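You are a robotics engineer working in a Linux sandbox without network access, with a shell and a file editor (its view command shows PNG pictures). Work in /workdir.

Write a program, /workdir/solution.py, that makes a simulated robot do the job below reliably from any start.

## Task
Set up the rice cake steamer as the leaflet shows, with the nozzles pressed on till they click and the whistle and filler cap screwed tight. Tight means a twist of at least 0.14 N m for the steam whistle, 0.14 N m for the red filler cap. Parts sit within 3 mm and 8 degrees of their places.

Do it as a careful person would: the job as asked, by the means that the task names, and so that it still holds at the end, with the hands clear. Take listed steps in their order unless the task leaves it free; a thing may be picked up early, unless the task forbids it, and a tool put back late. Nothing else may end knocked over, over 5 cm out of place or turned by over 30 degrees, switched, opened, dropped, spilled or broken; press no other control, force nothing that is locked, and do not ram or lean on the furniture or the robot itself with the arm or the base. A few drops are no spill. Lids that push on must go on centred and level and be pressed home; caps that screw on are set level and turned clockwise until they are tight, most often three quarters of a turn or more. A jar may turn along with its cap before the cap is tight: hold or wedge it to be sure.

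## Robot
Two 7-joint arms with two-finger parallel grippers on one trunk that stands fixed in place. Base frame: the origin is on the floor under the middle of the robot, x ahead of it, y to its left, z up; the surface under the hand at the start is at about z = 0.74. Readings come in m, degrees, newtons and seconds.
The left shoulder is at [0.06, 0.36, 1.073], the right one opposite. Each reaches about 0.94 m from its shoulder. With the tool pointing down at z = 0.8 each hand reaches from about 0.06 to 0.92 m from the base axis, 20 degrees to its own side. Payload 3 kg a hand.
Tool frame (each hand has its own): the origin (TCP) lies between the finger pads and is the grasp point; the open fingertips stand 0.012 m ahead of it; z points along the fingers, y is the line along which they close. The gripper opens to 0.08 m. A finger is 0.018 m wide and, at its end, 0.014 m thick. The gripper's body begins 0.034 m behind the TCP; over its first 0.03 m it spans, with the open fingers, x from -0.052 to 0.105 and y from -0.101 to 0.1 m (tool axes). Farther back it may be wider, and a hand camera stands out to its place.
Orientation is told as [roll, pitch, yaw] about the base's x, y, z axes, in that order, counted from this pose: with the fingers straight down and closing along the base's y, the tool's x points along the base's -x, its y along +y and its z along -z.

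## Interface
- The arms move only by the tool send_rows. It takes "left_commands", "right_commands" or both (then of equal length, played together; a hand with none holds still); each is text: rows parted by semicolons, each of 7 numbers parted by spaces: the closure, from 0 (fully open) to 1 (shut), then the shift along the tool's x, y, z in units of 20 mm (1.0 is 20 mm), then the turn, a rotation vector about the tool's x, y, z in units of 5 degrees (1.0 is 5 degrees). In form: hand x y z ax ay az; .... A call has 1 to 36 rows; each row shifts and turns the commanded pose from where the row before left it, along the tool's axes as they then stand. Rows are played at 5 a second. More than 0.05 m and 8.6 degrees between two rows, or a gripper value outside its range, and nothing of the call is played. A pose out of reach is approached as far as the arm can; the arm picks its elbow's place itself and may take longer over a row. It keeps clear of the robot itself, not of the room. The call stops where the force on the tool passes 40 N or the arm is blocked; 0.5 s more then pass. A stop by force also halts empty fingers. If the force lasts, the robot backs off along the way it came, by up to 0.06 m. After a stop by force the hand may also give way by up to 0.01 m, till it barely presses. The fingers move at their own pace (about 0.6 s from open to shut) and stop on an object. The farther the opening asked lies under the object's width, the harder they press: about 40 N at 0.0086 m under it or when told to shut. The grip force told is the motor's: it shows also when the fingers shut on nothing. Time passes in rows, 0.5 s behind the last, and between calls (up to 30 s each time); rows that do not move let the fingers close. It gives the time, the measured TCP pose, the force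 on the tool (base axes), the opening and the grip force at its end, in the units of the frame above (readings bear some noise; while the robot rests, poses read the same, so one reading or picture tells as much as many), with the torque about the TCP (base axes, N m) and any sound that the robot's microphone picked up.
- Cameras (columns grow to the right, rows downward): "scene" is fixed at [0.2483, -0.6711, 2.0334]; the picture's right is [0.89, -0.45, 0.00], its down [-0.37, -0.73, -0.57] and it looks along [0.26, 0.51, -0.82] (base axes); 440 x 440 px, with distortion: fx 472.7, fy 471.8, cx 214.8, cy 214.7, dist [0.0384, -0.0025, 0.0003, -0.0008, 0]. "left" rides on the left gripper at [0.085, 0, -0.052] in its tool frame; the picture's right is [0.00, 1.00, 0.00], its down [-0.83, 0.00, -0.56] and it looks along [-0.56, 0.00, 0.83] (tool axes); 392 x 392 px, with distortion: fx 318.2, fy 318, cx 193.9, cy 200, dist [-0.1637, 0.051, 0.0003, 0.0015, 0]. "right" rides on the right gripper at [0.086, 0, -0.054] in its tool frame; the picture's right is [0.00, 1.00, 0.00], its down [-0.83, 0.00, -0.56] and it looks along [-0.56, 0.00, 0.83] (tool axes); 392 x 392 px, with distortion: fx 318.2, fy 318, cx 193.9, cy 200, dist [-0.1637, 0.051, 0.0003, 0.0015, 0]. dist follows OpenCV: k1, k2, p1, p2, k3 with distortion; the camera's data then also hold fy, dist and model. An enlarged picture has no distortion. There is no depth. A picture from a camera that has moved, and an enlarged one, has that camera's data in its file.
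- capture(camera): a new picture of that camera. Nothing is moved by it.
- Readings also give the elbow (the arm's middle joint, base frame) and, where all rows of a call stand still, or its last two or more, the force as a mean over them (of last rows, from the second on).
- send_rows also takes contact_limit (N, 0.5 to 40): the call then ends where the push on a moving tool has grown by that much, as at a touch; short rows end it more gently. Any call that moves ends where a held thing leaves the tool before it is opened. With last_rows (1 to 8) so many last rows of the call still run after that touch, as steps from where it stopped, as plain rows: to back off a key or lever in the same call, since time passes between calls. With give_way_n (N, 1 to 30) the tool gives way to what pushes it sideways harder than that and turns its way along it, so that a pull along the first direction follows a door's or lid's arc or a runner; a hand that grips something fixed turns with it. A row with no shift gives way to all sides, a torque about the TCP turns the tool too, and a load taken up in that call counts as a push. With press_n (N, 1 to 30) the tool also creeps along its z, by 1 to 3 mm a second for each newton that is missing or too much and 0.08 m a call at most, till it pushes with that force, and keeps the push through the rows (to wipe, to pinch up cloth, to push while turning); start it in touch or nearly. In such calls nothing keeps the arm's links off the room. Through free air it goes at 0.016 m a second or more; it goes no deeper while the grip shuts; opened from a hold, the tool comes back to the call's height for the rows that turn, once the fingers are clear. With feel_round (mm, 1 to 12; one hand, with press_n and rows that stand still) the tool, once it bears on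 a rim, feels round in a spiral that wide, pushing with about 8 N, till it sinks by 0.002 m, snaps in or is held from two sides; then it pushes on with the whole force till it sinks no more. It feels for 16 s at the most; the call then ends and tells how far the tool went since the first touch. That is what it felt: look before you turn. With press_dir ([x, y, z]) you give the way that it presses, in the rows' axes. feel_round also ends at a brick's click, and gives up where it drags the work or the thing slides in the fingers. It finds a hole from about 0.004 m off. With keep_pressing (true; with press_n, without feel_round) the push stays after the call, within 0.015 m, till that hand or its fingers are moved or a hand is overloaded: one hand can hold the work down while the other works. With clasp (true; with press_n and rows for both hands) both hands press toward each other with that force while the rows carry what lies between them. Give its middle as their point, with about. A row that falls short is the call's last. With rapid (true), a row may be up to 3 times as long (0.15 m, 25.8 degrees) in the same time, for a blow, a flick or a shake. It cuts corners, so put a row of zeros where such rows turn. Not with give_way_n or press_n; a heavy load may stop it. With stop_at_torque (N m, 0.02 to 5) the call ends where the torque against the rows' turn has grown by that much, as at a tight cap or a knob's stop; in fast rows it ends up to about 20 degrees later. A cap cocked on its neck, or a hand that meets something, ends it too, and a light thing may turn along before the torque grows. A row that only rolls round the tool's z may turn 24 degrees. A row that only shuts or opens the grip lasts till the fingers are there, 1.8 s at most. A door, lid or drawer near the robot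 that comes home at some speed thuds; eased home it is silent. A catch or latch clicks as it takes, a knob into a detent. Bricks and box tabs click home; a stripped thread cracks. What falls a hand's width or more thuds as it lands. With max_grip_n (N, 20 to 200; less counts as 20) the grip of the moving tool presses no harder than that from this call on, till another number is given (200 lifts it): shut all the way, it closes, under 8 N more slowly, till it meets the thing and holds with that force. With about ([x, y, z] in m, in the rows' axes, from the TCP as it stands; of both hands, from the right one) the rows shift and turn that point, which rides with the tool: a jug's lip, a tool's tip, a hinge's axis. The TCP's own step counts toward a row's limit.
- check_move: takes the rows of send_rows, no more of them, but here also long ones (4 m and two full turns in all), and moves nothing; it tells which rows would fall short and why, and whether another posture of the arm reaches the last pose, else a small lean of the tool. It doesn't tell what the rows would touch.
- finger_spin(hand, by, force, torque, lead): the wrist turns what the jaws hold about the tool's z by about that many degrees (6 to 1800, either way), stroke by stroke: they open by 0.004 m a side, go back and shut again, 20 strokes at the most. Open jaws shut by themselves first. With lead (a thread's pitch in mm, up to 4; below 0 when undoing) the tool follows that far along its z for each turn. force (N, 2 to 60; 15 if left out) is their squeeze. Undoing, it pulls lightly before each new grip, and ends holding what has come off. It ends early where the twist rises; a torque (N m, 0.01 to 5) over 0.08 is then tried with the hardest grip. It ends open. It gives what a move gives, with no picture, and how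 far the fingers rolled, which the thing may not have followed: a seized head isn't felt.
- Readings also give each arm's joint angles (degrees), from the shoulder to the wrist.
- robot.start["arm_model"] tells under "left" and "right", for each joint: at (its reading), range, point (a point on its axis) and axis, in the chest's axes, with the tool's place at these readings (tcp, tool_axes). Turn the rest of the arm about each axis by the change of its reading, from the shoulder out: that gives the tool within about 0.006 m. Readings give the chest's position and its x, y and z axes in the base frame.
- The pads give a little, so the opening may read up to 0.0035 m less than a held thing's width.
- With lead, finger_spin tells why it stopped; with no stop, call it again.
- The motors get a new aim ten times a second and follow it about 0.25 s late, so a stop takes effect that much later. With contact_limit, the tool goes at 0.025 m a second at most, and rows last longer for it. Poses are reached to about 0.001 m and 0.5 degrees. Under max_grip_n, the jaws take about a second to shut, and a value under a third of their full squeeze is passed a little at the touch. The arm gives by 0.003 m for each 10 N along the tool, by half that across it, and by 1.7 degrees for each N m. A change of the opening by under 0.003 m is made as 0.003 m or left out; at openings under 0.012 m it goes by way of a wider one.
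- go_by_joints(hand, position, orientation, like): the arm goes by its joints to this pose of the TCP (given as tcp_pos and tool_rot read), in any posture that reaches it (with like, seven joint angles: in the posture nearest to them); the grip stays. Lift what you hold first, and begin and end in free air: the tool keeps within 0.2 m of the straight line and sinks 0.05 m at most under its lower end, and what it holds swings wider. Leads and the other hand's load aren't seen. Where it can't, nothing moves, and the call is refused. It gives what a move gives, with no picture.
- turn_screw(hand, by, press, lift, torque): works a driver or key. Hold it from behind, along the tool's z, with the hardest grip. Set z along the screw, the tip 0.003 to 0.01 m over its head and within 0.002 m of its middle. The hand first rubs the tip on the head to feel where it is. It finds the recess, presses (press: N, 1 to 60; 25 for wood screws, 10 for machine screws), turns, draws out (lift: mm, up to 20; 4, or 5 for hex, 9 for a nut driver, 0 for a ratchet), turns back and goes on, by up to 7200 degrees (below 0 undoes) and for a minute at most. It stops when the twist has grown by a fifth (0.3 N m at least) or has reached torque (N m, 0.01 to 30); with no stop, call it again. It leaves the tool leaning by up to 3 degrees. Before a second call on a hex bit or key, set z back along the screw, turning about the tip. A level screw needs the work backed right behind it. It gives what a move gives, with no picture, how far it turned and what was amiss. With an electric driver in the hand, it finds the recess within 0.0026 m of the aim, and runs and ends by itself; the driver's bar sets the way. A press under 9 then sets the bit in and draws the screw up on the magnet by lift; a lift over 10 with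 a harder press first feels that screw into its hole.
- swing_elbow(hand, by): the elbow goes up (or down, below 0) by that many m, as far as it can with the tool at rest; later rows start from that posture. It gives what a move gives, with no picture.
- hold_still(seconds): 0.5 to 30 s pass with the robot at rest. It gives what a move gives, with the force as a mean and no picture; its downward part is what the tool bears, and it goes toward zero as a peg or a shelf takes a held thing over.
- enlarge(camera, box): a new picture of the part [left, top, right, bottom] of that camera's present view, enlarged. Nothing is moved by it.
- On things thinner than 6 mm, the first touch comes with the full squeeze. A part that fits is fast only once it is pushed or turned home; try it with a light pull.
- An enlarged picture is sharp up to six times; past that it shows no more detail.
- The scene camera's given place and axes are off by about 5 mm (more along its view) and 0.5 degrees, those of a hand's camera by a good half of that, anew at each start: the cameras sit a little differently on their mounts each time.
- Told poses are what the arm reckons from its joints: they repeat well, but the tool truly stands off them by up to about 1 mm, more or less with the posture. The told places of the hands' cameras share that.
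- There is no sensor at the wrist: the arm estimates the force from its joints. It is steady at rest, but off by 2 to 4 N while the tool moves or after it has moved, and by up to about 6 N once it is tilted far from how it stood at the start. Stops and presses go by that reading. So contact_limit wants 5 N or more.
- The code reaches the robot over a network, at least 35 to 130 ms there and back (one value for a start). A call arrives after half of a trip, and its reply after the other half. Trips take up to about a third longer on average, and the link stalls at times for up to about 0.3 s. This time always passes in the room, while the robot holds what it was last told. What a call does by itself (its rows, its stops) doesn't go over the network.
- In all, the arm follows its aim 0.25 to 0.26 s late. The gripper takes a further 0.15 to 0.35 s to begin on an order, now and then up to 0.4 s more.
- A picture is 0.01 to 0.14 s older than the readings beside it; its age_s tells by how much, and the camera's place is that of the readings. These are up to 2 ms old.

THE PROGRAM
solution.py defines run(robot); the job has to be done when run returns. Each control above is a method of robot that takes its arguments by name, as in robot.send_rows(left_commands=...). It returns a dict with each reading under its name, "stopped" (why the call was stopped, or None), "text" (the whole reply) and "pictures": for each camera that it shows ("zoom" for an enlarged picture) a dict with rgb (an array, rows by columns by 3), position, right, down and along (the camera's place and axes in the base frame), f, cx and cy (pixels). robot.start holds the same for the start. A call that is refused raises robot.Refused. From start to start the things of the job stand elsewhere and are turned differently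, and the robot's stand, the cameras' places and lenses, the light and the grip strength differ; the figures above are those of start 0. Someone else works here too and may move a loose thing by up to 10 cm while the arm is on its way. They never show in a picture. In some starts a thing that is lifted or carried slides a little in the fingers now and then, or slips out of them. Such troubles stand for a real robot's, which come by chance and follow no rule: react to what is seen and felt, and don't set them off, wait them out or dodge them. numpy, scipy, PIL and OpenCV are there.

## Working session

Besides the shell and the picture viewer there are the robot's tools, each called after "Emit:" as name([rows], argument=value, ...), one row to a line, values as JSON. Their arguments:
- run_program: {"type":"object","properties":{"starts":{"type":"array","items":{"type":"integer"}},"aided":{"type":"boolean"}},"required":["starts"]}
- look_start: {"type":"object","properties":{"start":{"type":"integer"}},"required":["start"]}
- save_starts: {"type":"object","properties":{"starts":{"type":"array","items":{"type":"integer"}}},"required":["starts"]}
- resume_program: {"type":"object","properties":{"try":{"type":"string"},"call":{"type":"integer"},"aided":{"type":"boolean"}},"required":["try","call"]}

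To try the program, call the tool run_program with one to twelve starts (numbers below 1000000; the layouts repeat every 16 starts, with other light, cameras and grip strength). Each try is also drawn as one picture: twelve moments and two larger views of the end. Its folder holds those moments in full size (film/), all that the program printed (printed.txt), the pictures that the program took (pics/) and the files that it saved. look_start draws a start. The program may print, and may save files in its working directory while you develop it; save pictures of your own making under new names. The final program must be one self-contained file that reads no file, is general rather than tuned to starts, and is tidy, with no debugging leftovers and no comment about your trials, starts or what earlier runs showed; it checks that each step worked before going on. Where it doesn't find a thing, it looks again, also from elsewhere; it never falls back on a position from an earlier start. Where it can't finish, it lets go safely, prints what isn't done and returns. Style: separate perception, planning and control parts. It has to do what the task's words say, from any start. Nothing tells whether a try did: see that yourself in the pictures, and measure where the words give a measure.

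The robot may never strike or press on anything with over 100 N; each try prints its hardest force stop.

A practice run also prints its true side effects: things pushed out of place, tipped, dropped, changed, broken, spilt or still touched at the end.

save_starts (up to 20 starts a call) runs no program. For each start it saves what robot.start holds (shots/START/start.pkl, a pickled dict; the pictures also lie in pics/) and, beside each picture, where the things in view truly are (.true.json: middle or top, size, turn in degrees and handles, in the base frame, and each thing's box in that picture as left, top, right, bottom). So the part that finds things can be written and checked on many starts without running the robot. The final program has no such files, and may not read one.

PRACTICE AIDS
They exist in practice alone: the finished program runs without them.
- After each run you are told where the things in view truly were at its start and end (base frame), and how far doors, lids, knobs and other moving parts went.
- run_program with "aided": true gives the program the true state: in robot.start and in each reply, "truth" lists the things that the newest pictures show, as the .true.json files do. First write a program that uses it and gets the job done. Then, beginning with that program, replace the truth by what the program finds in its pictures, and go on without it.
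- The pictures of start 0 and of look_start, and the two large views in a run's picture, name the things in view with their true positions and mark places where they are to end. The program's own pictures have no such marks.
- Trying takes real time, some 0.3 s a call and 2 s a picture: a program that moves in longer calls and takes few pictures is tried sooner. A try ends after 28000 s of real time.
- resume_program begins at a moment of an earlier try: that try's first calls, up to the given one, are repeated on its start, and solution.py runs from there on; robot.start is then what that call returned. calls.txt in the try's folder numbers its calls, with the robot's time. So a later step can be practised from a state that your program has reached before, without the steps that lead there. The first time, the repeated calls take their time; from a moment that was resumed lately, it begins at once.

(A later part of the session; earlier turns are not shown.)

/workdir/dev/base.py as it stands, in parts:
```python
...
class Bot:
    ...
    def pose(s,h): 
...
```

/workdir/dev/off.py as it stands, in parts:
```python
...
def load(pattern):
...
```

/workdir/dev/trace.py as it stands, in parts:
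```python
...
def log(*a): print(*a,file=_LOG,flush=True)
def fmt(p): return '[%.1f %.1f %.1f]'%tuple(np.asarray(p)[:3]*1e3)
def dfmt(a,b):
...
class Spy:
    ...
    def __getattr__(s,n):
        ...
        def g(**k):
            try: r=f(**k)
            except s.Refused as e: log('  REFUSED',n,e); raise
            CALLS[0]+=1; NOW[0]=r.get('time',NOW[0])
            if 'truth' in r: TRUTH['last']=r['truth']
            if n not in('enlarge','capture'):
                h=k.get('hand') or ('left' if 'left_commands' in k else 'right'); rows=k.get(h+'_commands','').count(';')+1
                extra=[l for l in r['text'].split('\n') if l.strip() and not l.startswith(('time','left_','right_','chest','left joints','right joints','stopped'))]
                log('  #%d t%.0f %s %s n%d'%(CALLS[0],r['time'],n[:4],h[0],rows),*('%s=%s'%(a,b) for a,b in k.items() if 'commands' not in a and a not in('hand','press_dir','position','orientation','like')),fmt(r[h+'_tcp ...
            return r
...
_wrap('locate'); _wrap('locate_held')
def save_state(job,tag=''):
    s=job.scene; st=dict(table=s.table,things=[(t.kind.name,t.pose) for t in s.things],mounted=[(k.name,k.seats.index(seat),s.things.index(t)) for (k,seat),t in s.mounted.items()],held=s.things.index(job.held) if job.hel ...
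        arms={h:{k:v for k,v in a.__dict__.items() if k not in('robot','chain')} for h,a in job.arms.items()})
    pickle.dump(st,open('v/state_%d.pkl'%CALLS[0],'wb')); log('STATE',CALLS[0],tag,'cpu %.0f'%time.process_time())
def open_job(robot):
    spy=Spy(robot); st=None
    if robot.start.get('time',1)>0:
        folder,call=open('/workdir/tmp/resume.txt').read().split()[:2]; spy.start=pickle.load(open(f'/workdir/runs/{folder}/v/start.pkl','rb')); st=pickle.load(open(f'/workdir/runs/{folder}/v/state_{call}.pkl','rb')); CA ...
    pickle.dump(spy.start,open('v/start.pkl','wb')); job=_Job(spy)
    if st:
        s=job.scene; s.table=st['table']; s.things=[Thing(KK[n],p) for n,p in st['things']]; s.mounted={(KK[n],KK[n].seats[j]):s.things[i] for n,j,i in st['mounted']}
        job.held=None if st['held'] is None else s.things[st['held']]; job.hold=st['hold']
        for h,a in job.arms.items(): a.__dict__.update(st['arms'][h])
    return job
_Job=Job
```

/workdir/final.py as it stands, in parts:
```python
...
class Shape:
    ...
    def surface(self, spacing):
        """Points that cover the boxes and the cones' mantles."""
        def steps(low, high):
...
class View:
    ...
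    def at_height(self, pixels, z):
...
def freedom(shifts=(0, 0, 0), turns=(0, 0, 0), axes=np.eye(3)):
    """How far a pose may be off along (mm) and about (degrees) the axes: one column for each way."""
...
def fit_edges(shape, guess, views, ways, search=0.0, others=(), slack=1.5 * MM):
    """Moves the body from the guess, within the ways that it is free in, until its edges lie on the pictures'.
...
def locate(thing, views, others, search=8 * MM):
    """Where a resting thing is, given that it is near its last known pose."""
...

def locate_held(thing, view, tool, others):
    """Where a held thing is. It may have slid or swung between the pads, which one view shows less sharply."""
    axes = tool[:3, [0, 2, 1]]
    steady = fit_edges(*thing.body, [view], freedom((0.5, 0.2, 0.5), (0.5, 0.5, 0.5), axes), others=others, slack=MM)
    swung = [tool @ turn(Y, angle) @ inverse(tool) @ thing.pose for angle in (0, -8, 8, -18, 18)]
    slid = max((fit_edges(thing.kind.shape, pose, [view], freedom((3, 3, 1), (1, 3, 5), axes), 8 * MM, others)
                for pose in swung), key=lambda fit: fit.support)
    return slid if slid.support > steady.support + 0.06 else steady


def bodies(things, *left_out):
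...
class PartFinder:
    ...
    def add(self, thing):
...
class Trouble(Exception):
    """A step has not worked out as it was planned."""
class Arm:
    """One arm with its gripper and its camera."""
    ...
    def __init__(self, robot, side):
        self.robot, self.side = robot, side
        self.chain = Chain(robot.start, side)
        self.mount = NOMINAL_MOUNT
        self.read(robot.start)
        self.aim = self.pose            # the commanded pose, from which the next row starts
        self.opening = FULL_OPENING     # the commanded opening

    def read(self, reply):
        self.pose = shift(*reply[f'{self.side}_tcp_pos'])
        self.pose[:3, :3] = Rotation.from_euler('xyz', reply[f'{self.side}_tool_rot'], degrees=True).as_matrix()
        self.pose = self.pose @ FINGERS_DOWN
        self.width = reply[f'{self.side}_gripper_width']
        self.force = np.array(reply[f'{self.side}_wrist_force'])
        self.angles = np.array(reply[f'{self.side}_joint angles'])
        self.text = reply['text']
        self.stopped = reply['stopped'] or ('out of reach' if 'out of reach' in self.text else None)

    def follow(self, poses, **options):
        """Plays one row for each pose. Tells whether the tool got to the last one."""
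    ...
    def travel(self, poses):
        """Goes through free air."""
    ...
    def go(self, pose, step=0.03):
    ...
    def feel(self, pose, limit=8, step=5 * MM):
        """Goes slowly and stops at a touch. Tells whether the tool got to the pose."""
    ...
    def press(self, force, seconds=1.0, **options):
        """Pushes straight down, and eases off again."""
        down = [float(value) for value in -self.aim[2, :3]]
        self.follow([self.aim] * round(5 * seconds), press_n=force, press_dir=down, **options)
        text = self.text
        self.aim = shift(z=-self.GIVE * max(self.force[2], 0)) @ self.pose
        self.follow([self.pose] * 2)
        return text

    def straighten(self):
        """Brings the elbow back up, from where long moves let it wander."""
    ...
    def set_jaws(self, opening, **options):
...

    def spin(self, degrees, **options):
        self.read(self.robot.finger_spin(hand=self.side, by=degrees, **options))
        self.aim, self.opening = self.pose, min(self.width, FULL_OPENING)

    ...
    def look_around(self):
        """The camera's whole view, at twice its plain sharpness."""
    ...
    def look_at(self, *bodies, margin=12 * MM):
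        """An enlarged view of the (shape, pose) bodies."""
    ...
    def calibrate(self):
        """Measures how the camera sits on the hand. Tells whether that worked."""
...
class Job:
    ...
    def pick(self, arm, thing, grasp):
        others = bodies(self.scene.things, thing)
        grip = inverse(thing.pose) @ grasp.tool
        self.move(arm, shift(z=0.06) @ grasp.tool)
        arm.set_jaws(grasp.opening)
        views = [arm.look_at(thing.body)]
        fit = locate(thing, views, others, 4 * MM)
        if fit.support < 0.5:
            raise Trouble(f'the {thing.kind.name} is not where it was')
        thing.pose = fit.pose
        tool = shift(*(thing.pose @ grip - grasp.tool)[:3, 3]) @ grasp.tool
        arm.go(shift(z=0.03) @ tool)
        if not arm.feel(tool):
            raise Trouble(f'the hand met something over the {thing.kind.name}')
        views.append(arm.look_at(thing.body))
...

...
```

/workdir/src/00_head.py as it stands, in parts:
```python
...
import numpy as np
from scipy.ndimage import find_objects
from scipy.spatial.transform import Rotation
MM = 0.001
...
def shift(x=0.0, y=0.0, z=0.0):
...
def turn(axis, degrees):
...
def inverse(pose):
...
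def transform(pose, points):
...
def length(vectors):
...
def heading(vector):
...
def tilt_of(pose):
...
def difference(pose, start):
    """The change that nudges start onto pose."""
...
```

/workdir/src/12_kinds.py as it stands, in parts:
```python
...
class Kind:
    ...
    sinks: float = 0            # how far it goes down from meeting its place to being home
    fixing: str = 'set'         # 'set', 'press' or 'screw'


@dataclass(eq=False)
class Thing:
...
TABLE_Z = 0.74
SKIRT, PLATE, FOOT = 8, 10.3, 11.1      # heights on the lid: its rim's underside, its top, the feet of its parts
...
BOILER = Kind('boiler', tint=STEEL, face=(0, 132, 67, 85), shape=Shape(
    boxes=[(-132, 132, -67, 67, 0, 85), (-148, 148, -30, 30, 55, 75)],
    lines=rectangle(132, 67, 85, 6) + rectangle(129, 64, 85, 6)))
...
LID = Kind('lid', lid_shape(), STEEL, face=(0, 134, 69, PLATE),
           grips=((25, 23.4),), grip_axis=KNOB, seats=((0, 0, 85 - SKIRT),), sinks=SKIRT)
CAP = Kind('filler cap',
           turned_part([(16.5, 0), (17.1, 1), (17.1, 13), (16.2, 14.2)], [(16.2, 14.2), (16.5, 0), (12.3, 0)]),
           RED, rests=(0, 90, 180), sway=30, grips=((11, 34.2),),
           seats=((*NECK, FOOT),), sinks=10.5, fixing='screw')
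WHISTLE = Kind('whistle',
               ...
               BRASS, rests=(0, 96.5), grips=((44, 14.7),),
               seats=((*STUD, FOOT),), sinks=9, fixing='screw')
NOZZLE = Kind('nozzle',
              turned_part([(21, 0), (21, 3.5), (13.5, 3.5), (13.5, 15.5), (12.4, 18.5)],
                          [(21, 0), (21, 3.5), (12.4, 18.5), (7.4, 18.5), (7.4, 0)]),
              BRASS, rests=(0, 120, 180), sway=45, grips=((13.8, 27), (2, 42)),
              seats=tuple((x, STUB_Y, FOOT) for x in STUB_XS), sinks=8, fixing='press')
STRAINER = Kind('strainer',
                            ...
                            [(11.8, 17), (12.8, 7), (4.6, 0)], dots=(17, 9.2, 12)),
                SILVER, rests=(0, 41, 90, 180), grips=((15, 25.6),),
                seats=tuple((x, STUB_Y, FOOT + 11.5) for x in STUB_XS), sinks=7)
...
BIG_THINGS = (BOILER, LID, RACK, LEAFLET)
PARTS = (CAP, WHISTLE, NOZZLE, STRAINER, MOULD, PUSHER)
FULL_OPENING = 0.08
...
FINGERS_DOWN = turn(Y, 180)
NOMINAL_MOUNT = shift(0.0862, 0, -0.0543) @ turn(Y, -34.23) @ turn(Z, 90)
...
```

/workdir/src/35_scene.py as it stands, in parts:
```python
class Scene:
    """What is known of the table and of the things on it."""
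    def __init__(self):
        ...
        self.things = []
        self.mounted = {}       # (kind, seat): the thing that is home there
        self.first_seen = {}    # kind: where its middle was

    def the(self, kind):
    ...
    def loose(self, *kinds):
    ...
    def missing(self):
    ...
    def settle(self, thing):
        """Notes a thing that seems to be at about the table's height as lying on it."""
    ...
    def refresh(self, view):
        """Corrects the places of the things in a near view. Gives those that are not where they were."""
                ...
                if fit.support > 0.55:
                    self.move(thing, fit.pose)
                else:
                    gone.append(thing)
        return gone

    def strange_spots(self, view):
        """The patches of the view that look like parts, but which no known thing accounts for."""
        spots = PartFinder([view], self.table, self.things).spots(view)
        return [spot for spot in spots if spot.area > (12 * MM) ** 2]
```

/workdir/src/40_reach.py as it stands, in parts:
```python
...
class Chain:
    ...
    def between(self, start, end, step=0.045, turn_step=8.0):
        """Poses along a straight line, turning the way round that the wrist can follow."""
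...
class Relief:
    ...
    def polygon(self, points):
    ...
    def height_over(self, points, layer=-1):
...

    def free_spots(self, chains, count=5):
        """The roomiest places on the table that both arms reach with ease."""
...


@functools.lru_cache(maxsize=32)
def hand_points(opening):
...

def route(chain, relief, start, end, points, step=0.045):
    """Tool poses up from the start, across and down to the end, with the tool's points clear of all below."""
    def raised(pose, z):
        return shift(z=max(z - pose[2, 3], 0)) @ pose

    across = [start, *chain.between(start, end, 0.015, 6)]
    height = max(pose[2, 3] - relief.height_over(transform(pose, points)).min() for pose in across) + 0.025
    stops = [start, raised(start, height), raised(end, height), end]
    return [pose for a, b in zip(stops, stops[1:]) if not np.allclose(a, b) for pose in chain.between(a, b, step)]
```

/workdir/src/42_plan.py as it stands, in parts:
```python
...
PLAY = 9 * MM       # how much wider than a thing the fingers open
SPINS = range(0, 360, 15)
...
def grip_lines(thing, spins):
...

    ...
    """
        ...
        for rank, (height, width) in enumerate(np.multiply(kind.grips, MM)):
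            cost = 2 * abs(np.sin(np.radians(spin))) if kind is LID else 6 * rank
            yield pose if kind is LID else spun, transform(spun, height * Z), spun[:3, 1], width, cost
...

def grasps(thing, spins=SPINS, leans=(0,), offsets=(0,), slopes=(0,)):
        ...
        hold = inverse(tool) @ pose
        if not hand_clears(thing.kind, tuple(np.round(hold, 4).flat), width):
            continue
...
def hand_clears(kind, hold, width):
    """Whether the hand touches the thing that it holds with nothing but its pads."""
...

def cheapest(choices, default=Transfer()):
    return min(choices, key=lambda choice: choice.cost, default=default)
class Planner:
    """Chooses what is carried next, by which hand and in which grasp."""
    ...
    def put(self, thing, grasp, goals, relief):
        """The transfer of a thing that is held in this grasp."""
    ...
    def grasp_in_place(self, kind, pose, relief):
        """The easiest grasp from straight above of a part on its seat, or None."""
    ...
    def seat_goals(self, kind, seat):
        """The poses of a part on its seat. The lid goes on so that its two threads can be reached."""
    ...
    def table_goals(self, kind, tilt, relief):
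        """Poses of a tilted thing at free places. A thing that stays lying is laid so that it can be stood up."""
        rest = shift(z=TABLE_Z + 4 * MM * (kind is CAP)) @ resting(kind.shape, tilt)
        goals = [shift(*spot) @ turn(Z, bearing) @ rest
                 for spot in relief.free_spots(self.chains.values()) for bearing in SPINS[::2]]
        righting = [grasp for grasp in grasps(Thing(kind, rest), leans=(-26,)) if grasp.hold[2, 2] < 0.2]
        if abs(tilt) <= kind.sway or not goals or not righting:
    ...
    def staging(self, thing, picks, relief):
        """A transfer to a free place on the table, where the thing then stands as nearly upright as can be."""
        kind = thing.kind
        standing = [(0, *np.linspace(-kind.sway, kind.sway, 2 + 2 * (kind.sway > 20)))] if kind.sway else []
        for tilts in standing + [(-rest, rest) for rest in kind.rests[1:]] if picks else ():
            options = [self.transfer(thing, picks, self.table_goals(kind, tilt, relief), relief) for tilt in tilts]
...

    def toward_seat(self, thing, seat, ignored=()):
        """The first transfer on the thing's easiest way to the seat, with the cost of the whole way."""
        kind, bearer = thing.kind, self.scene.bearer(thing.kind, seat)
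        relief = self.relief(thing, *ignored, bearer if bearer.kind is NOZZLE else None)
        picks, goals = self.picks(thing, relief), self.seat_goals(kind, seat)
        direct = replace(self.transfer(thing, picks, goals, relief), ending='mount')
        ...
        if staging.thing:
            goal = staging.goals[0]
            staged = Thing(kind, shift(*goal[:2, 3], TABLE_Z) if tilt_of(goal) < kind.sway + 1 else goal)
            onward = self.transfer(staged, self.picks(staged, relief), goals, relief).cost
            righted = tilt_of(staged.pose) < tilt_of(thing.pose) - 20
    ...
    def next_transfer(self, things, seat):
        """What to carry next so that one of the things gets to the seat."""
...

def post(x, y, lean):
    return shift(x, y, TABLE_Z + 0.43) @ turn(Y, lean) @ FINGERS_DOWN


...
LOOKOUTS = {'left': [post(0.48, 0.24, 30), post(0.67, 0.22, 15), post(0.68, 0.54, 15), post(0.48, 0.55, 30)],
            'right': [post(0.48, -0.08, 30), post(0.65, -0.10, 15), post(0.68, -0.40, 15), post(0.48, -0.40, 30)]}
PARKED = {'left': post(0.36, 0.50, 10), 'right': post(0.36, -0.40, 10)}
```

```bash
cd /workdir && python3 - <<'EOF'
p='src/12_kinds.py'; s=open(p).read()
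s=s.replace("grips=((11, 34.2),)","grips=((11, 34.2), (5, 34.2))").replace("grips=((13.8, 27), (2, 42))","grips=((13.8, 27), (17.5, 27), (2, 42))").replace("grips=((15, 25.6),)","grips=((15, 25.6), (10, 25.6))")
s=s.replace("""'press' or 'screw'
""","""'press' or 'screw'
    pitch: float = 0            # of its thread
""").replace("sinks=10.5, fixing='screw'","sinks=10.5, fixing='screw', pitch=2").replace("sinks=9, fixing='screw'","sinks=9, fixing='screw', pitch=1.2")
open(p,'w').write(s)
p='src/42_plan.py'; s=open(p).read()
s=s.replace("if kind is LID else 6 * rank","if kind is LID else rank").replace("        if not hand_clears(thing.kind,","        if point[2] < floor + 4.5 * MM or not hand_clears(thing.kind,")
s=s.replace("""        goals = [shift(*spot) @ turn(Z, bearing) @ rest
                 for spot in relief.free_spots(self.chains.values()) for bearing in SPINS[::2]]
""","""        spots, surface = relief.free_spots(self.chains.values(), kind.shape.radius), kind.shape.surface(6 * MM)
        goals = [shift(*spot) @ turn(Z, bearing) @ rest for spot in spots for bearing in SPINS[::2]]
        goals = [goal for goal in goals if relief.room(transform(goal, surface) + MM * Z) > 7]
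""")
s=s.replace("""        standing = [(0, *np.linspace(-kind.sway, kind.sway, 2 + 2 * (kind.sway > 20)))] if kind.sway else []
""","""        standing = [np.linspace(-kind.sway, kind.sway, 5 if kind.sway > 20 else 3)] if kind.sway else []
""")
s=s.replace("""def post(x, y, lean):
    return shift(x, y, TABLE_Z + 0.43) @ turn(Y, lean) @ FINGERS_DOWN
""","""def post(x, y, lean, yaw=0):
    return shift(x, y, TABLE_Z + 0.43) @ turn(Z, yaw) @ turn(Y, lean) @ FINGERS_DOWN
""").replace("""PARKED = {""","""OTHER_LOOKOUTS = {'left': [post(0.36, 0.30, 32), post(0.78, 0.30, 35), post(0.75, 0.60, 22, 25),
                           post(0.45, 0.66, 30, 30)],
                  'right': [post(0.36, -0.05, 32), post(0.75, -0.05, 35), post(0.78, -0.35, 22),
                            post(0.38, -0.35, 32, -20)]}
PARKED = {""")
open(p,'w').write(s)
p='src/40_reach.py'; s=open(p).read()
a,b=s.index('    def free_spots'),s.index('@functools.lru_cache(maxsize=32)')
s=s[:a]+'''    def free_spots(self, chains, radius, count=5):
        """The best places on the table for a thing of that radius: roomy ones that both arms reach with ease."""
        free = np.uint8(self.layers[0][::10, ::10] == 0)
        free &= cv2.fillConvexPoly(np.zeros_like(free), self.polygon(self.table) // 10, 1)
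        room = cv2.distanceTransform(free, cv2.DIST_L2, 5) * 10 * MM
        places = self.CORNER + np.stack(np.indices(room.shape), -1) * 10 * MM
        arms = sum(np.abs(length(places - chain.shoulder[:2]) - 0.53) < 0.2 for chain in chains)
        worth = (np.minimum(room, radius + 0.1) + 0.1 * places[..., 0] + 0.08 * arms) * (arms > 0) * (room > 0.04)
        spots = []
        while len(spots) < count and worth.max() > 0:
            spots.append(places.reshape(-1, 2)[worth.argmax()])
            worth[length(places - spots[-1]) < 0.08] = 0
        return spots


'''+s[b:s.index('def route')]+'''def route(chain, relief, start, end, points, step=0.045):
    """Tool poses up from the start, over all that is between and down to the end, for a tool with these points."""
    across = [start, *chain.between(start, end, step / 3.1, 2.6)]
    needed = np.array([pose[2, 3] - relief.height_over(transform(pose, points)).min() for pose in across]) + 0.025
    needed = np.maximum(maximum_filter1d(needed, 11, mode='nearest'), [pose[2, 3] for pose in across])
    heights = np.minimum(np.maximum.accumulate(needed), np.maximum.accumulate(needed[::-1])[::-1])
    raised = [shift(z=height - pose[2, 3]) @ pose for pose, height in zip(across, heights)]
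    stops = [start, *raised[:-1:3], raised[-1], end]
    return [pose for a, b in zip(stops, stops[1:]) if not np.allclose(a, b) for pose in chain.between(a, b, step)]
'''
open(p,'w').write(s)
p='src/00_head.py'; s=open(p).read(); open(p,'w').write(s.replace('import find_objects','import find_objects, maximum_filter1d'))
p='src/25_locate.py'; s=open(p).read()
s=s[:s.index('def locate_held')]+'''def locate_held(thing, view, tool, others):
    """Where a held thing is. It may have slid or swung between the pads, which one view shows less sharply."""
    axes = tool[:3, [0, 2, 1]]
    steady = fit_edges(*thing.body, [view], freedom((0.5, 0.2, 0.5), (0.5, 0.5, 0.5), axes), others=others, slack=MM)
    swings = [turn(Y, angle) for angle in (0, -8, 8, -18, 18)] + [turn(X, -7), turn(X, 7)]
    slid = max((fit_edges(thing.kind.shape, tool @ swing @ inverse(tool) @ thing.pose, [view],
                          freedom((3, 3, 1), (1, 3, 5), axes), 8 * MM, others) for swing in swings),
               key=lambda fit: fit.support * min(fit.count, steady.count + 1))
    return slid if slid.support * min(slid.count / (steady.count + 1), 1) > steady.support + 0.08 else steady
'''
open(p,'w').write(s)
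p='src/50_arm.py'; s=open(p).read()
s=s.replace("""        self.read(robot.start)
""","""        self.heard = set()              # the sounds since this was last cleared
        self.read(robot.start)
""").replace("""        self.angles = np.array(reply[f'{self.side}_joint angles'])
        self.text = reply['text']
        self.stopped = reply['stopped'] or ('out of reach' if 'out of reach' in self.text else None)
""","""        self.moment = np.array(reply[f'{self.side}_moment'])
        self.stopped = reply['stopped'] or ('out of reach' if 'out of reach' in reply['text'] else None)
        self.heard.update(line for line in reply['text'].splitlines() if line.startswith('heard'))
""").replace("        text = self.text\n","").replace("        return text\n","")
s=s.replace('''    def spin(self''','''    def shut(self, force=200):
        self.set_jaws(0, max_grip_n=force)

    def twist(self, steps, enough=np.inf):
        """Rolls the tool clockwise in small steps. Gives the torque (N m) against each of them."""
        torques = []
        while len(torques) < steps and not (len(torques) > 3 and np.mean(torques[-4:]) > enough):
            self.follow([self.aim @ turn(Z, 2.5)] * 2)
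            torques.append(self.moment[2])
        return torques

    def spin(self''')
open(p,'w').write(s)
p='src/35_scene.py'; s=open(p).read()
s=s.replace("""                    self.move(thing, fit.pose)
                else:""","""                    self.move(thing, fit.pose)
                    self.settle(thing)
                else:""")
open(p,'w').write(s)
EOF
cat > src/55_work.py <<'EOF'
class Worker:
    """What the two arms can do with things. One works while the other waits, and the scene is kept up to date."""
    TIGHT = 0.17        # N m; a fifth more than is asked, as the torque reading is noisy
    PRESS = 30          # N; more than any nozzle takes to click
    THREAD = 4.5 * MM   # how far a part goes down its thread

    def __init__(self, robot):
        self.arms = {side: Arm(robot, side) for side in PARKED}
        self.scene = Scene()
        self.planner = Planner({side: arm.chain for side, arm in self.arms.items()}, self.scene)
        self.arm = self.arms['left']        # the one that works
        self.held, self.grasp = None, None

    # Getting about

    def move(self, pose):
        """Takes the working hand, with what it holds, over all things to the pose."""
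        arm, points = self.arm, hand_points(round(self.arm.width, 3))
        if self.scene.table is None:
            return arm.go(pose)
        if self.held:
            points = np.vstack([points, transform(self.grasp.hold, self.held.kind.shape.surface(6 * MM))])
        arm.travel(route(arm.chain, self.planner.relief(self.held), arm.aim, pose, points, 0.03 if self.held else 0.045))

    def park(self):
        self.move(PARKED[self.arm.side])
        self.arm.straighten()

    def use(self, side):
        if side != self.arm.side and length(self.arm.aim[:3, 3] - PARKED[self.arm.side][:3, 3]) > 0.01:
            self.park()
        self.arm = self.arms[side]

    # Looking

    def survey(self):
        """Finds all things anew. If some do not show, it looks again from other places."""
        views = []
        for side in sorted(self.arms, key=lambda side: side != self.arm.side):
            self.use(side)
            self.park()
        for lookouts in LOOKOUTS, OTHER_LOOKOUTS:
            for side, arm in self.arms.items():
                arm.opening = FULL_OPENING
                for lookout in lookouts[side]:
                    arm.go(lookout, 0.045)
                    if arm.mount is NOMINAL_MOUNT:
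                        arm.calibrate()
                    views.append(arm.look_around())
                arm.go(PARKED[side], 0.045)
                arm.straighten()
            self.scene.survey(views)
            if not self.scene.missing():
                return

    def look_over(self, side, tool, height):
        """A wide view from over a place of the tool."""
        self.use(side)
        self.move(shift(z=height) @ tool)
        self.arm.straighten()
        return self.arm.look_around()

    def inspect(self, transfer, wary):
        """Brings the places of a thing and its neighbours up to date. If wary, any change counts as a trouble."""
        view = self.look_over(transfer.grasp.side, transfer.grasp.tool, 0.16)
        gone = self.scene.refresh(view)
        if transfer.thing in gone:
            raise Trouble(f'the {transfer.thing.kind.name} is not where it was')
        if wary and (gone or self.scene.strange_spots(view, transfer.thing.middle)):
            raise Trouble(f'things near the {transfer.thing.kind.name} have moved')

    def sight(self, thing, views, search=4 * MM):
        """Brings a thing's place up to date from close views."""
        fit = locate(thing, views, bodies(self.scene.things, thing), search)
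        if fit.support < 0.5 or fit.count < 20:
            raise Trouble(f'the {thing.kind.name} is not where it was')
        return fit.pose

    def sight_boiler(self, transfer):
        """Measures the boiler's place with the hand posed as it will be with the lid, which then hides it."""
        boiler, side = self.scene.the(BOILER), transfer.grasp.side
        tool = transfer.goals[0] @ inverse(transfer.grasp.hold)
        views = [self.look_over(side, shift(*along * boiler.pose[:3, 0]) @ tool, 0.07) for along in (0.09, 0, -0.09)]
        boiler.pose = self.sight(boiler, views, 8 * MM)

    def look_at_held(self, *also):
        """Measures how the thing lies in the hand. Gives the view, which takes in the other bodies, too."""
        arm, thing = self.arm, self.held
        if abs(arm.width - self.grasp.width + MM) > 4 * MM:
            raise Trouble(f'the {thing.kind.name} has slipped in the fingers')
        thing.pose = arm.pose @ self.grasp.hold
        view = arm.look_around() if thing.kind is LID else arm.look_at(thing.body, *also)
        fit = locate_held(thing, view, arm.pose, bodies(self.scene.things, thing))
        if fit.support < 0.45:
            raise Trouble(f'the {thing.kind.name} lies askew in the fingers')
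        thing.pose, self.grasp = fit.pose, replace(self.grasp, hold=inverse(arm.pose) @ fit.pose)
        return view

    # Taking and setting down

    def reach_round(self, thing, grasp):
        """Brings the open fingers round the thing, keeping an eye on it."""
        self.use(grasp.side)
        arm, views = self.arm, []
        point = transform(inverse(thing.pose), grasp.tool[:3, 3])
        self.move(shift(z=0.06) @ grasp.tool)
        arm.set_jaws(grasp.opening)
        for _ in range(2):
            views.append(arm.look_at(thing.body))
            self.sight(thing, views[-1:])
            thing.pose = self.sight(thing, views)
            tool = shift(*transform(thing.pose, point)[:2] - grasp.tool[:2, 3]) @ grasp.tool
            if len(views) == 1:
                arm.go(shift(z=0.04) @ tool)
            if not arm.feel(tool) and arm.pose[2, 3] > tool[2, 3] + 3 * MM:
                raise Trouble(f'the hand met something over the {thing.kind.name}')

    def take(self, thing, grasp):
        self.reach_round(thing, grasp)
        self.arm.shut()
        if abs(self.arm.width - grasp.width + MM) > 4 * MM:
            raise Trouble(f'the fingers did not shut on the {thing.kind.name} as they should')

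    def pick_up(self, transfer):
        self.take(transfer.thing, transfer.grasp)
        self.held, self.grasp = transfer.thing, transfer.grasp
        self.arm.go(shift(z=0.03) @ self.arm.aim, 0.01)
        self.look_at_held()

    def let_go(self):
        """Opens the fingers and draws them off upward."""
        arm = self.arm
        if arm.opening < arm.width - 2 * MM:
            arm.set_jaws(arm.width + PLAY + MM)
        self.held = None
        arm.go(shift(z=0.06) @ arm.aim, 0.02)

    def set_down(self):
        """Sets the held thing on a free place of the table."""
        arm, thing = self.arm, self.held
        transfer = self.planner.laying_down(thing, self.grasp)
        if not transfer.thing:
            raise Trouble(f'there is no place to set the {thing.kind.name} down')
        goal = transfer.goals[0]
        self.move(shift(z=0.025) @ goal @ inverse(self.grasp.hold))
        with contextlib.suppress(Trouble):
            self.look_at_held()
        arm.feel(shift(z=0.015) @ goal @ inverse(self.grasp.hold))
        arm.feel(shift(z=-0.01) @ goal @ inverse(self.grasp.hold), limit=6)
        thing.pose = come_to_rest(thing.kind, goal)
        self.let_go()

    def slide(self, transfer):
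        lid = transfer.thing
        way = (transfer.goals[0] - lid.pose)[:3, 3]
        self.take(Thing(LID, lid.pose), transfer.grasp)
        self.arm.go(shift(*way) @ self.arm.aim, 3 * MM)
        self.scene.move(lid, transfer.goals[0])
        self.let_go()

    # Mounting

    def aim_at(self, seat):
        """Holds the part over its seat. Gives the part's pose on the seat, as it is seen from there."""
        thing, kind, scene = self.held, self.held.kind, self.scene
        bearer = scene.bearer(kind, seat)
        for _ in range(3):
            hold, transfer = self.grasp.hold, self.planner.mounting(thing, self.grasp, seat)
            if transfer.cost == np.inf:
                break
            goal = transfer.goals[0]
            tool = goal @ inverse(hold)
            self.move(shift(*-0.05 * tool[:2, 2], (kind.sinks + 35) * MM) @ tool)
            view = self.look_at_held((kind.shape, goal))
            if length(difference(self.grasp.hold, hold)[3:]) < np.radians(3):
                return goal if kind is LID else self.sight(bearer, [view], 6 * MM) @ inverse(bearer.pose) @ goal
        raise Trouble(f'the {kind.name} cannot be set in as it is held')

    def insert(self, goal):
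        """Lowers the held part till it bears. Tells whether it has gone into its place, not onto the rim of that."""
        arm, kind = self.arm, self.held.kind
        home = goal @ inverse(self.grasp.hold)

        def entered():
            return -5 * MM < arm.pose[2, 3] - home[2, 3] < kind.enters * MM

        arm.go(shift(z=(kind.sinks + 25) * MM) @ home, 0.01)
        for height, limit in (kind.sinks + 12, 8), (kind.sinks + 4, 8), (-6, 6):
            if not arm.feel(shift(z=height * MM) @ home, limit):
                break
        if not entered() and 0 < arm.pose[2, 3] - home[2, 3] < (kind.sinks + 4) * MM:
            arm.press(9, feel_round=4)
        return entered()

    def press_home(self):
        """Presses the held nozzle on. Tells whether it clicked."""
        for force, options in (self.PRESS, {}), (self.PRESS, {'feel_round': 3}):
            if not self.clicked():
                self.arm.press(force, 2, **options)
        return self.clicked()

    def clicked(self):
        return any('snap' in sound or 'click' in sound for sound in self.arm.heard)

    def mount(self, seat):
        """Sets the held part on its seat, and looks whether it has stayed there."""
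        arm, thing, kind = self.arm, self.held, self.held.kind
        for _ in range(3):
            goal = self.aim_at(seat)
            arm.heard.clear()
            if self.insert(goal):
                break
            arm.go(shift(z=0.03) @ arm.aim, 0.01)
        else:
            raise Trouble(f'the {kind.name} does not go into its place')
        fast = kind.fixing == 'set' or kind.fixing == 'press' and self.press_home()
        self.let_go()
        thing.pose = shift(z=self.THREAD * (kind.fixing == 'screw')) @ goal
        self.scene.mounted[kind, seat] = thing
        if fast:
            self.scene.fast.add(thing)
        self.check_seat(thing)

    def check_seat(self, thing):
        view = self.arm.look_around() if thing.kind is LID else self.arm.look_at(thing.body)
        seen = Thing(thing.kind, self.sight(thing, [view]))
        if length(seen.middle - thing.middle) > 3.5 * MM:
            raise Trouble(f'the {thing.kind.name} does not sit where it should')
        self.scene.move(thing, seen.pose) if thing.kind is LID else None

    def fasten(self, thing, seat):
        """Presses or screws on a part that sits loosely on its seat."""
        kind, place = thing.kind, self.scene.place(thing.kind, seat)
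        grasp = self.planner.grasp_in_place(kind, shift(z=self.THREAD) @ place, self.planner.relief(thing))
        if not grasp:
            raise Trouble(f'no hand can get at the {kind.name} on its seat')
        thing.pose = shift(*place[:2, 3], thing.pose[2, 3])
        self.reach_round(thing, grasp)
        self.arm.heard.clear()
        if kind.fixing == 'press':
            self.arm.shut()
        fast = self.press_home() if kind.fixing == 'press' else self.screw_tight(kind)
        self.let_go()
        thing.pose = shift(*thing.pose[:2, 3], place[2, 3])
        if not fast:
            raise Trouble(f'the {kind.name} has not gone fast')
        self.scene.fast.add(thing)
        self.check_seat(thing)

    def screw_tight(self, kind):
        """Runs the part between the open fingers down its thread. Tells whether it then bears the twist asked."""
        arm, start = self.arm, self.arm.aim
        for _ in range(4):
            arm.spin(1260, force=15, torque=0.2, lead=kind.pitch)
            arm.feel(shift(*start[:3, 3] - arm.aim[:3, 3] - 3 * MM * Z) @ arm.aim)
            idle = np.mean(arm.twist(3))
            arm.shut(min(0.85 / (kind.grips[0][1] * MM), 200))
            torque = np.mean(arm.twist(12, enough=idle + 0.28)[-5:]) - idle
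            arm.set_jaws(arm.width + PLAY + MM)
            if torque > self.TIGHT:
                return True
        return False
EOF
cat > src/60_job.py <<'EOF'
# ======================================================================================================
# The job
# ======================================================================================================

class Job:
    """Goes through the leaflet's steps. After a trouble it frees the hands, takes stock and tries again."""
    STEPS = [(kind, seat) for kind in (LID, *PARTS) for seat in kind.seats]
    TROUBLES_A_STEP = 6
    TRANSFERS_A_TRY = 6

    def __init__(self, robot):
        self.worker = Worker(robot)
        self.scene, self.planner = self.worker.scene, self.worker.planner
        self.troubles = {step: [] for step in self.STEPS}
        self.failures = (Trouble, robot.Refused)
        self.wary = False       # whether things may have been moved unseen since the last survey

    def done(self, step):
        return self.scene.mounted.get(step) in self.scene.fast

    def next_step(self):
        """The first open step that has not been given up and whose part has something to go onto."""
        for i, step in enumerate(self.STEPS):
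            under = [(kind, seat) for kind, seat in self.STEPS[:i] if kind is LID or seat[:2] == step[1][:2]]
            if not self.done(step) and len(self.troubles[step]) < self.TROUBLES_A_STEP and all(map(self.done, under)):
                return step
        return None

    def choose(self, kind, seat):
        """The next transfer, planned on a close look at the thing that it takes."""
        inspected = []
        while True:
            if not self.scene.loose(kind):
                raise Trouble(f'no {kind.name} is to be seen')
            things = [thing for thing in inspected if thing.kind is kind][:1] or self.scene.loose(kind)
            transfer = self.planner.next_transfer(things, seat)
            if not transfer.thing:
                raise Trouble(f'no hand can get at the {kind.name}')
            if transfer.thing in inspected:
                return transfer
            self.worker.inspect(transfer, self.wary)
            inspected.append(transfer.thing)

    def bring(self, kind, seat):
        worker = self.worker
        for _ in range(self.TRANSFERS_A_TRY):
            transfer = self.choose(kind, seat)
            self.wary = True
            if transfer.ending == 'slide':
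                worker.slide(transfer)
            elif transfer.ending == 'set down':
                worker.pick_up(transfer)
                worker.set_down()
            else:
                if kind is LID:
                    worker.sight_boiler(transfer)
                worker.pick_up(transfer)
                return worker.mount(seat)
        raise Trouble(f'the {kind.name} cannot be taken so that it goes in')

    def do(self, kind, seat):
        if any(big in self.scene.missing() for big in BIG_THINGS):
            raise Trouble('the steamer and what stands by it are not all to be seen')
        if (kind, seat) not in self.scene.mounted:
            self.bring(kind, seat)
        if not self.done((kind, seat)):
            self.worker.fasten(self.scene.mounted[kind, seat], seat)

    def free_hands(self):
        worker = self.worker
        for _ in range(2):
            with contextlib.suppress(*self.failures):
                if worker.held and worker.arm.width > 3 * MM:
                    worker.set_down()
        with contextlib.suppress(*self.failures):
            worker.let_go()

    def take_stock(self):
        self.wary = False
        with contextlib.suppress(*self.failures):
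            self.worker.survey()

    def run(self):
        self.take_stock()
        while step := self.next_step():
            try:
                self.do(*step)
                if not self.next_step():
                    self.take_stock()
            except self.failures as trouble:
                print(f'Trouble with the {step[0].name}: {trouble}.')
                self.troubles[step].append(trouble)
                self.free_hands()
                self.take_stock()

    def report(self):
        undone = [step for step in self.STEPS if not self.done(step)]
        for kind, seat in undone:
            number = f' {kind.seats.index(seat) + 1}' if len(kind.seats) > 1 else ''
            print(f'Not done: {kind.name}{number} ({(self.troubles[kind, seat] or ["its base is missing"])[-1]}).')
        if not undone:
            print('The steamer is set up.')


def run(robot):
    job = Job(robot)
    job.run()
    job.report()
EOF
python3 - <<'EOF'
p='/workdir/src/12_kinds.py'; s=open(p).read()
s=s.replace("""    fixing: str""","""    enters: float = 6           # under which height over its home it must first bear, if it has gone in
    fixing: str""")
s=s.replace("sinks=SKIRT)","sinks=SKIRT, enters=3.5)").replace("sinks=10.5,","sinks=10.5, enters=8,").replace("sinks=9,","sinks=9, enters=7.5,").replace("sinks=8,","sinks=8, enters=8,")
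open(p,'w').write(s)
p='/workdir/src/35_scene.py'; s=open(p).read()
s=s.replace("""the thing that is home there
""","""the thing that sits there
        self.fast = set()       # those of them that need no more pressing or screwing
""")
s=s.replace("def strange_spots(self, view):","def strange_spots(self, view, place):").replace("The patches of the view that look like parts, but","The patches near the place that look like parts, but").replace("return [spot for spot in spots if spot.area > (12 * MM) ** 2]","""return [spot for spot in spots
                if spot.area > (12 * MM) ** 2 and length(view.at_height(spot.pixel, place[2]) - place) < 0.15]""")
open(p,'w').write(s)
p='/workdir/src/42_plan.py'; s=open(p).read()
s=s.replace('''def cheapest(''','''def come_to_rest(kind, pose):
    """The pose that a thing takes when it is let go on the table in this one."""
    if tilt_of(pose) > kind.sway + 1:
        return pose
    return shift(*pose[:2, 3], TABLE_Z) @ turn(Z, heading(pose[:3, 0]))


def cheapest(''').replace("""            goal = staging.goals[0]
            staged = Thing(kind, shift(*goal[:2, 3], TABLE_Z) if tilt_of(goal) < kind.sway + 1 else goal)
""","""            staged = Thing(kind, come_to_rest(kind, staging.goals[0]))
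""")
s=s.replace('''    def toward_seat(self, thing, seat, ignored=()):
        """The first transfer on the thing's easiest way to the seat, with the cost of the whole way."""
        kind, bearer = thing.kind, self.scene.bearer(thing.kind, seat)
        relief = self.relief(thing, *ignored, bearer if bearer.kind is NOZZLE else None)
''','''    def laying_down(self, thing, grasp):
        """A transfer of a held thing to the table: as for staging if the hand can do that, else at any tilt."""
        relief = self.relief(thing)
        best = self.staging(thing, [grasp], relief)
        return best if best.thing else cheapest(
            self.transfer(thing, [grasp], self.table_goals(thing.kind, tilt, relief), relief) for tilt in SPINS)

    def relief_round(self, thing, seat, *ignored):
        """The relief for bringing a thing to the seat. The fingers may touch the nozzle that it goes onto."""
        bearer = self.scene.bearer(thing.kind, seat)
        return self.relief(thing, *ignored, bearer if bearer.kind is NOZZLE else None)

    def mounting(self, thing, grasp, seat):
        """The transfer of a held part to its seat."""
        return self.put(thing, grasp, self.seat_goals(thing.kind, seat), self.relief_round(thing, seat))

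    def toward_seat(self, thing, seat, ignored=()):
        """The first transfer on the thing's easiest way to the seat, with the cost of the whole way."""
        kind, relief = thing.kind, self.relief_round(thing, seat, *ignored)
''')
open(p,'w').write(s)
p='/workdir/dev/trace.py'; s=open(p).read()
s=s[:s.index('def save_state')]+'''def save_state(job,tag=''):
    s=job.scene; w=job.worker; st=dict(table=s.table,things=[(t.kind.name,t.pose) for t in s.things],mounted=[(k.name,k.seats.index(seat),s.things.index(t),t in s.fast) for (k,seat),t in s.mounted.items()],first={k.name:v for k,v in s.first_seen.items()},side=w.arm.side,
        arms={h:{k:v for k,v in a.__dict__.items() if k not in('robot','chain')} for h,a in w.arms.items()})
    pickle.dump(st,open('v/state_%d.pkl'%CALLS[0],'wb')); log('STATE',CALLS[0],tag,'cpu %.0f'%time.process_time(),'real %.0f'%(time.time()-T0))
T0=time.time()
def _hook(cls,name,before=None,after=None):
    f=getattr(cls,name)
    def g(self,*a,**k):
        if before: before(self,*a,**k)
        try: r=f(self,*a,**k)
        except Trouble as e:
            if name in('do','survey','set_down'): log('TROUBLE',name,e)
            raise
        if after: after(self,r,*a,**k)
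        return r
    setattr(cls,name,g)
def tdesc(t): return '%s %s t%.0f'%(t.kind.name,fmt(t.middle),tilt_of(t.pose))
_hook(Job,'do',lambda j,k,s:save_state(j,'%s %d'%(k.name,k.seats.index(s))))
_hook(Job,'take_stock',lambda j:save_state(j,'stock'))
_hook(Job,'choose',None,lambda j,t,*a:log('PLAN',tdesc(t.thing),t.ending,t.grasp.side,'lean%.0f op%.0f c%.1f/%.1f'%(180-tilt_of(t.grasp.tool),t.grasp.opening*1e3,t.grasp.cost,t.cost)))
_hook(Scene,'refresh',None,lambda s,r,v:r and log('GONE',v.n,[tdesc(t) for t in r]))
_hook(Scene,'strange_spots',None,lambda s,r,v,p:r and log('STRANGE',v.n,[(np.int32(x.pixel).tolist(),int(x.area*1e6)) for x in r]))
OLD=[]
def _surveyed(s,r,views):
    log('SURVEY',views[0].n,views[-1].n,'missing',[k.name for k in s.missing()],'changed',[tdesc(t) for t in s.things if OLD and not any(k is t.kind and length(m-t.middle)<.006 for k,m in OLD)])
    pickle.dump([(t.kind.name,t.pose) for t in s.things],open('v/survey_%d.pkl'%views[0].n,'wb'))
_hook(Scene,'survey',lambda s,v:OLD.__setitem__(slice(None),[(t.kind,t.middle) for t in s.things]),_surveyed)
_hook(Worker,'insert',None,lambda w,r,g:log('INSERT',w.held.kind.name,r,dfmt(w.arm.pose@w.grasp.hold,g),'lean%.0f'%(180-tilt_of(w.arm.pose))))
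_hook(Arm,'twist',None,lambda a,r,*x,**k:log('TWIST',np.array(r),'mean %.2f'%np.mean(r[-5:])))
def open_job(robot):
    spy=Spy(robot); st=None
    if robot.start.get('time',1)>0:
        folder,call,*more=open('/workdir/tmp/resume.txt').read().split(); spy.start=pickle.load(open(f'/workdir/runs/{folder}/v/start.pkl','rb')); st=pickle.load(open(f'/workdir/runs/{folder}/v/state_{call}.pkl','rb')); CALLS[0]=int(call)
    pickle.dump(spy.start,open('v/start.pkl','wb')); job=Job(spy)
    if st:
        s=job.scene; s.table=st['table']; s.things=[Thing(KK[n],p) for n,p in st['things']]; s.mounted={(KK[n],KK[n].seats[j]):s.things[i] for n,j,i,f in st['mounted']}; s.fast={s.things[i] for n,j,i,f in st['mounted'] if f}; s.first_seen={KK[n]:v for n,v in st['first'].items()}
        for h,a in job.worker.arms.items(): a.__dict__.update(st['arms'][h])
        job.worker.arm=job.worker.arms[st['side']]
        if not more: job.take_stock=lambda:job.__dict__.pop('take_stock')
    return job
def run(robot):
    cv2.setNumThreads(1); job=open_job(robot); job.run(); job.report(); save_state(job,'end')
    import resource; log('RSS',resource.getrusage(resource.RUSAGE_SELF).ru_maxrss//1024)
'''
s=s.replace("a not in('hand','press_dir',","a not in('hand','press_dir','max_grip_n',")
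open(p,'w').write(s)
EOF
cat > lg.sh <<'EOF'
# lg.sh RUN [pattern]: the notable lines of each try's log
for d in runs/$1_*; do echo "== $d $(grep -c . $d/log.txt) $(grep 'STATE' $d/log.txt | tail -1) $(grep RSS $d/log.txt)"; grep -E "${2:-TROUBLE|GONE|STRANGE|REFUSED|INSERT.*False|STOP:[^r t]|STOP:row [0-9]+: [^t]|STOP:row [0-9]+: th|reach|thud|crack|SURVEY.*\['}" $d/log.txt | cut -c1-${3:-220}; done
EOF
python3 build.py trace && python3 -m pyflakes final.py; python3 tplan.py 26
```

```text
1924 lines
26 23s moul>t0 r l0/0 rm12 1.6/30.6 | whis>t96 r l25/25 rm12 4.4/25.0
python3.13: No module named pyflakes
```

```bash
cd /workdir && ls && wc -l src/*.py
```

```text
both.sh
build.py
data
dev
final.py
lg.sh
mont.py
pics
runs
sf.py
shots
solution.py
src
start0
t1.py
t10.py
t11.py
t12.py
t13.py
t14.py
t15.py
t16.py
t2.py
t3.py
t4.py
t5.py
t6.py
t7.py
t8.py
t9.py
tfind.py
tmap.py
tmp
tplan.py
truth.py
   82 src/00_head.py
  106 src/10_shape.py
  148 src/12_kinds.py
  191 src/20_view.py
   41 src/25_locate.py
  242 src/30_find.py
   92 src/35_scene.py
  146 src/40_reach.py
  266 src/42_plan.py
  129 src/50_arm.py
  262 src/55_work.py
  108 src/60_job.py
 1813 total
```

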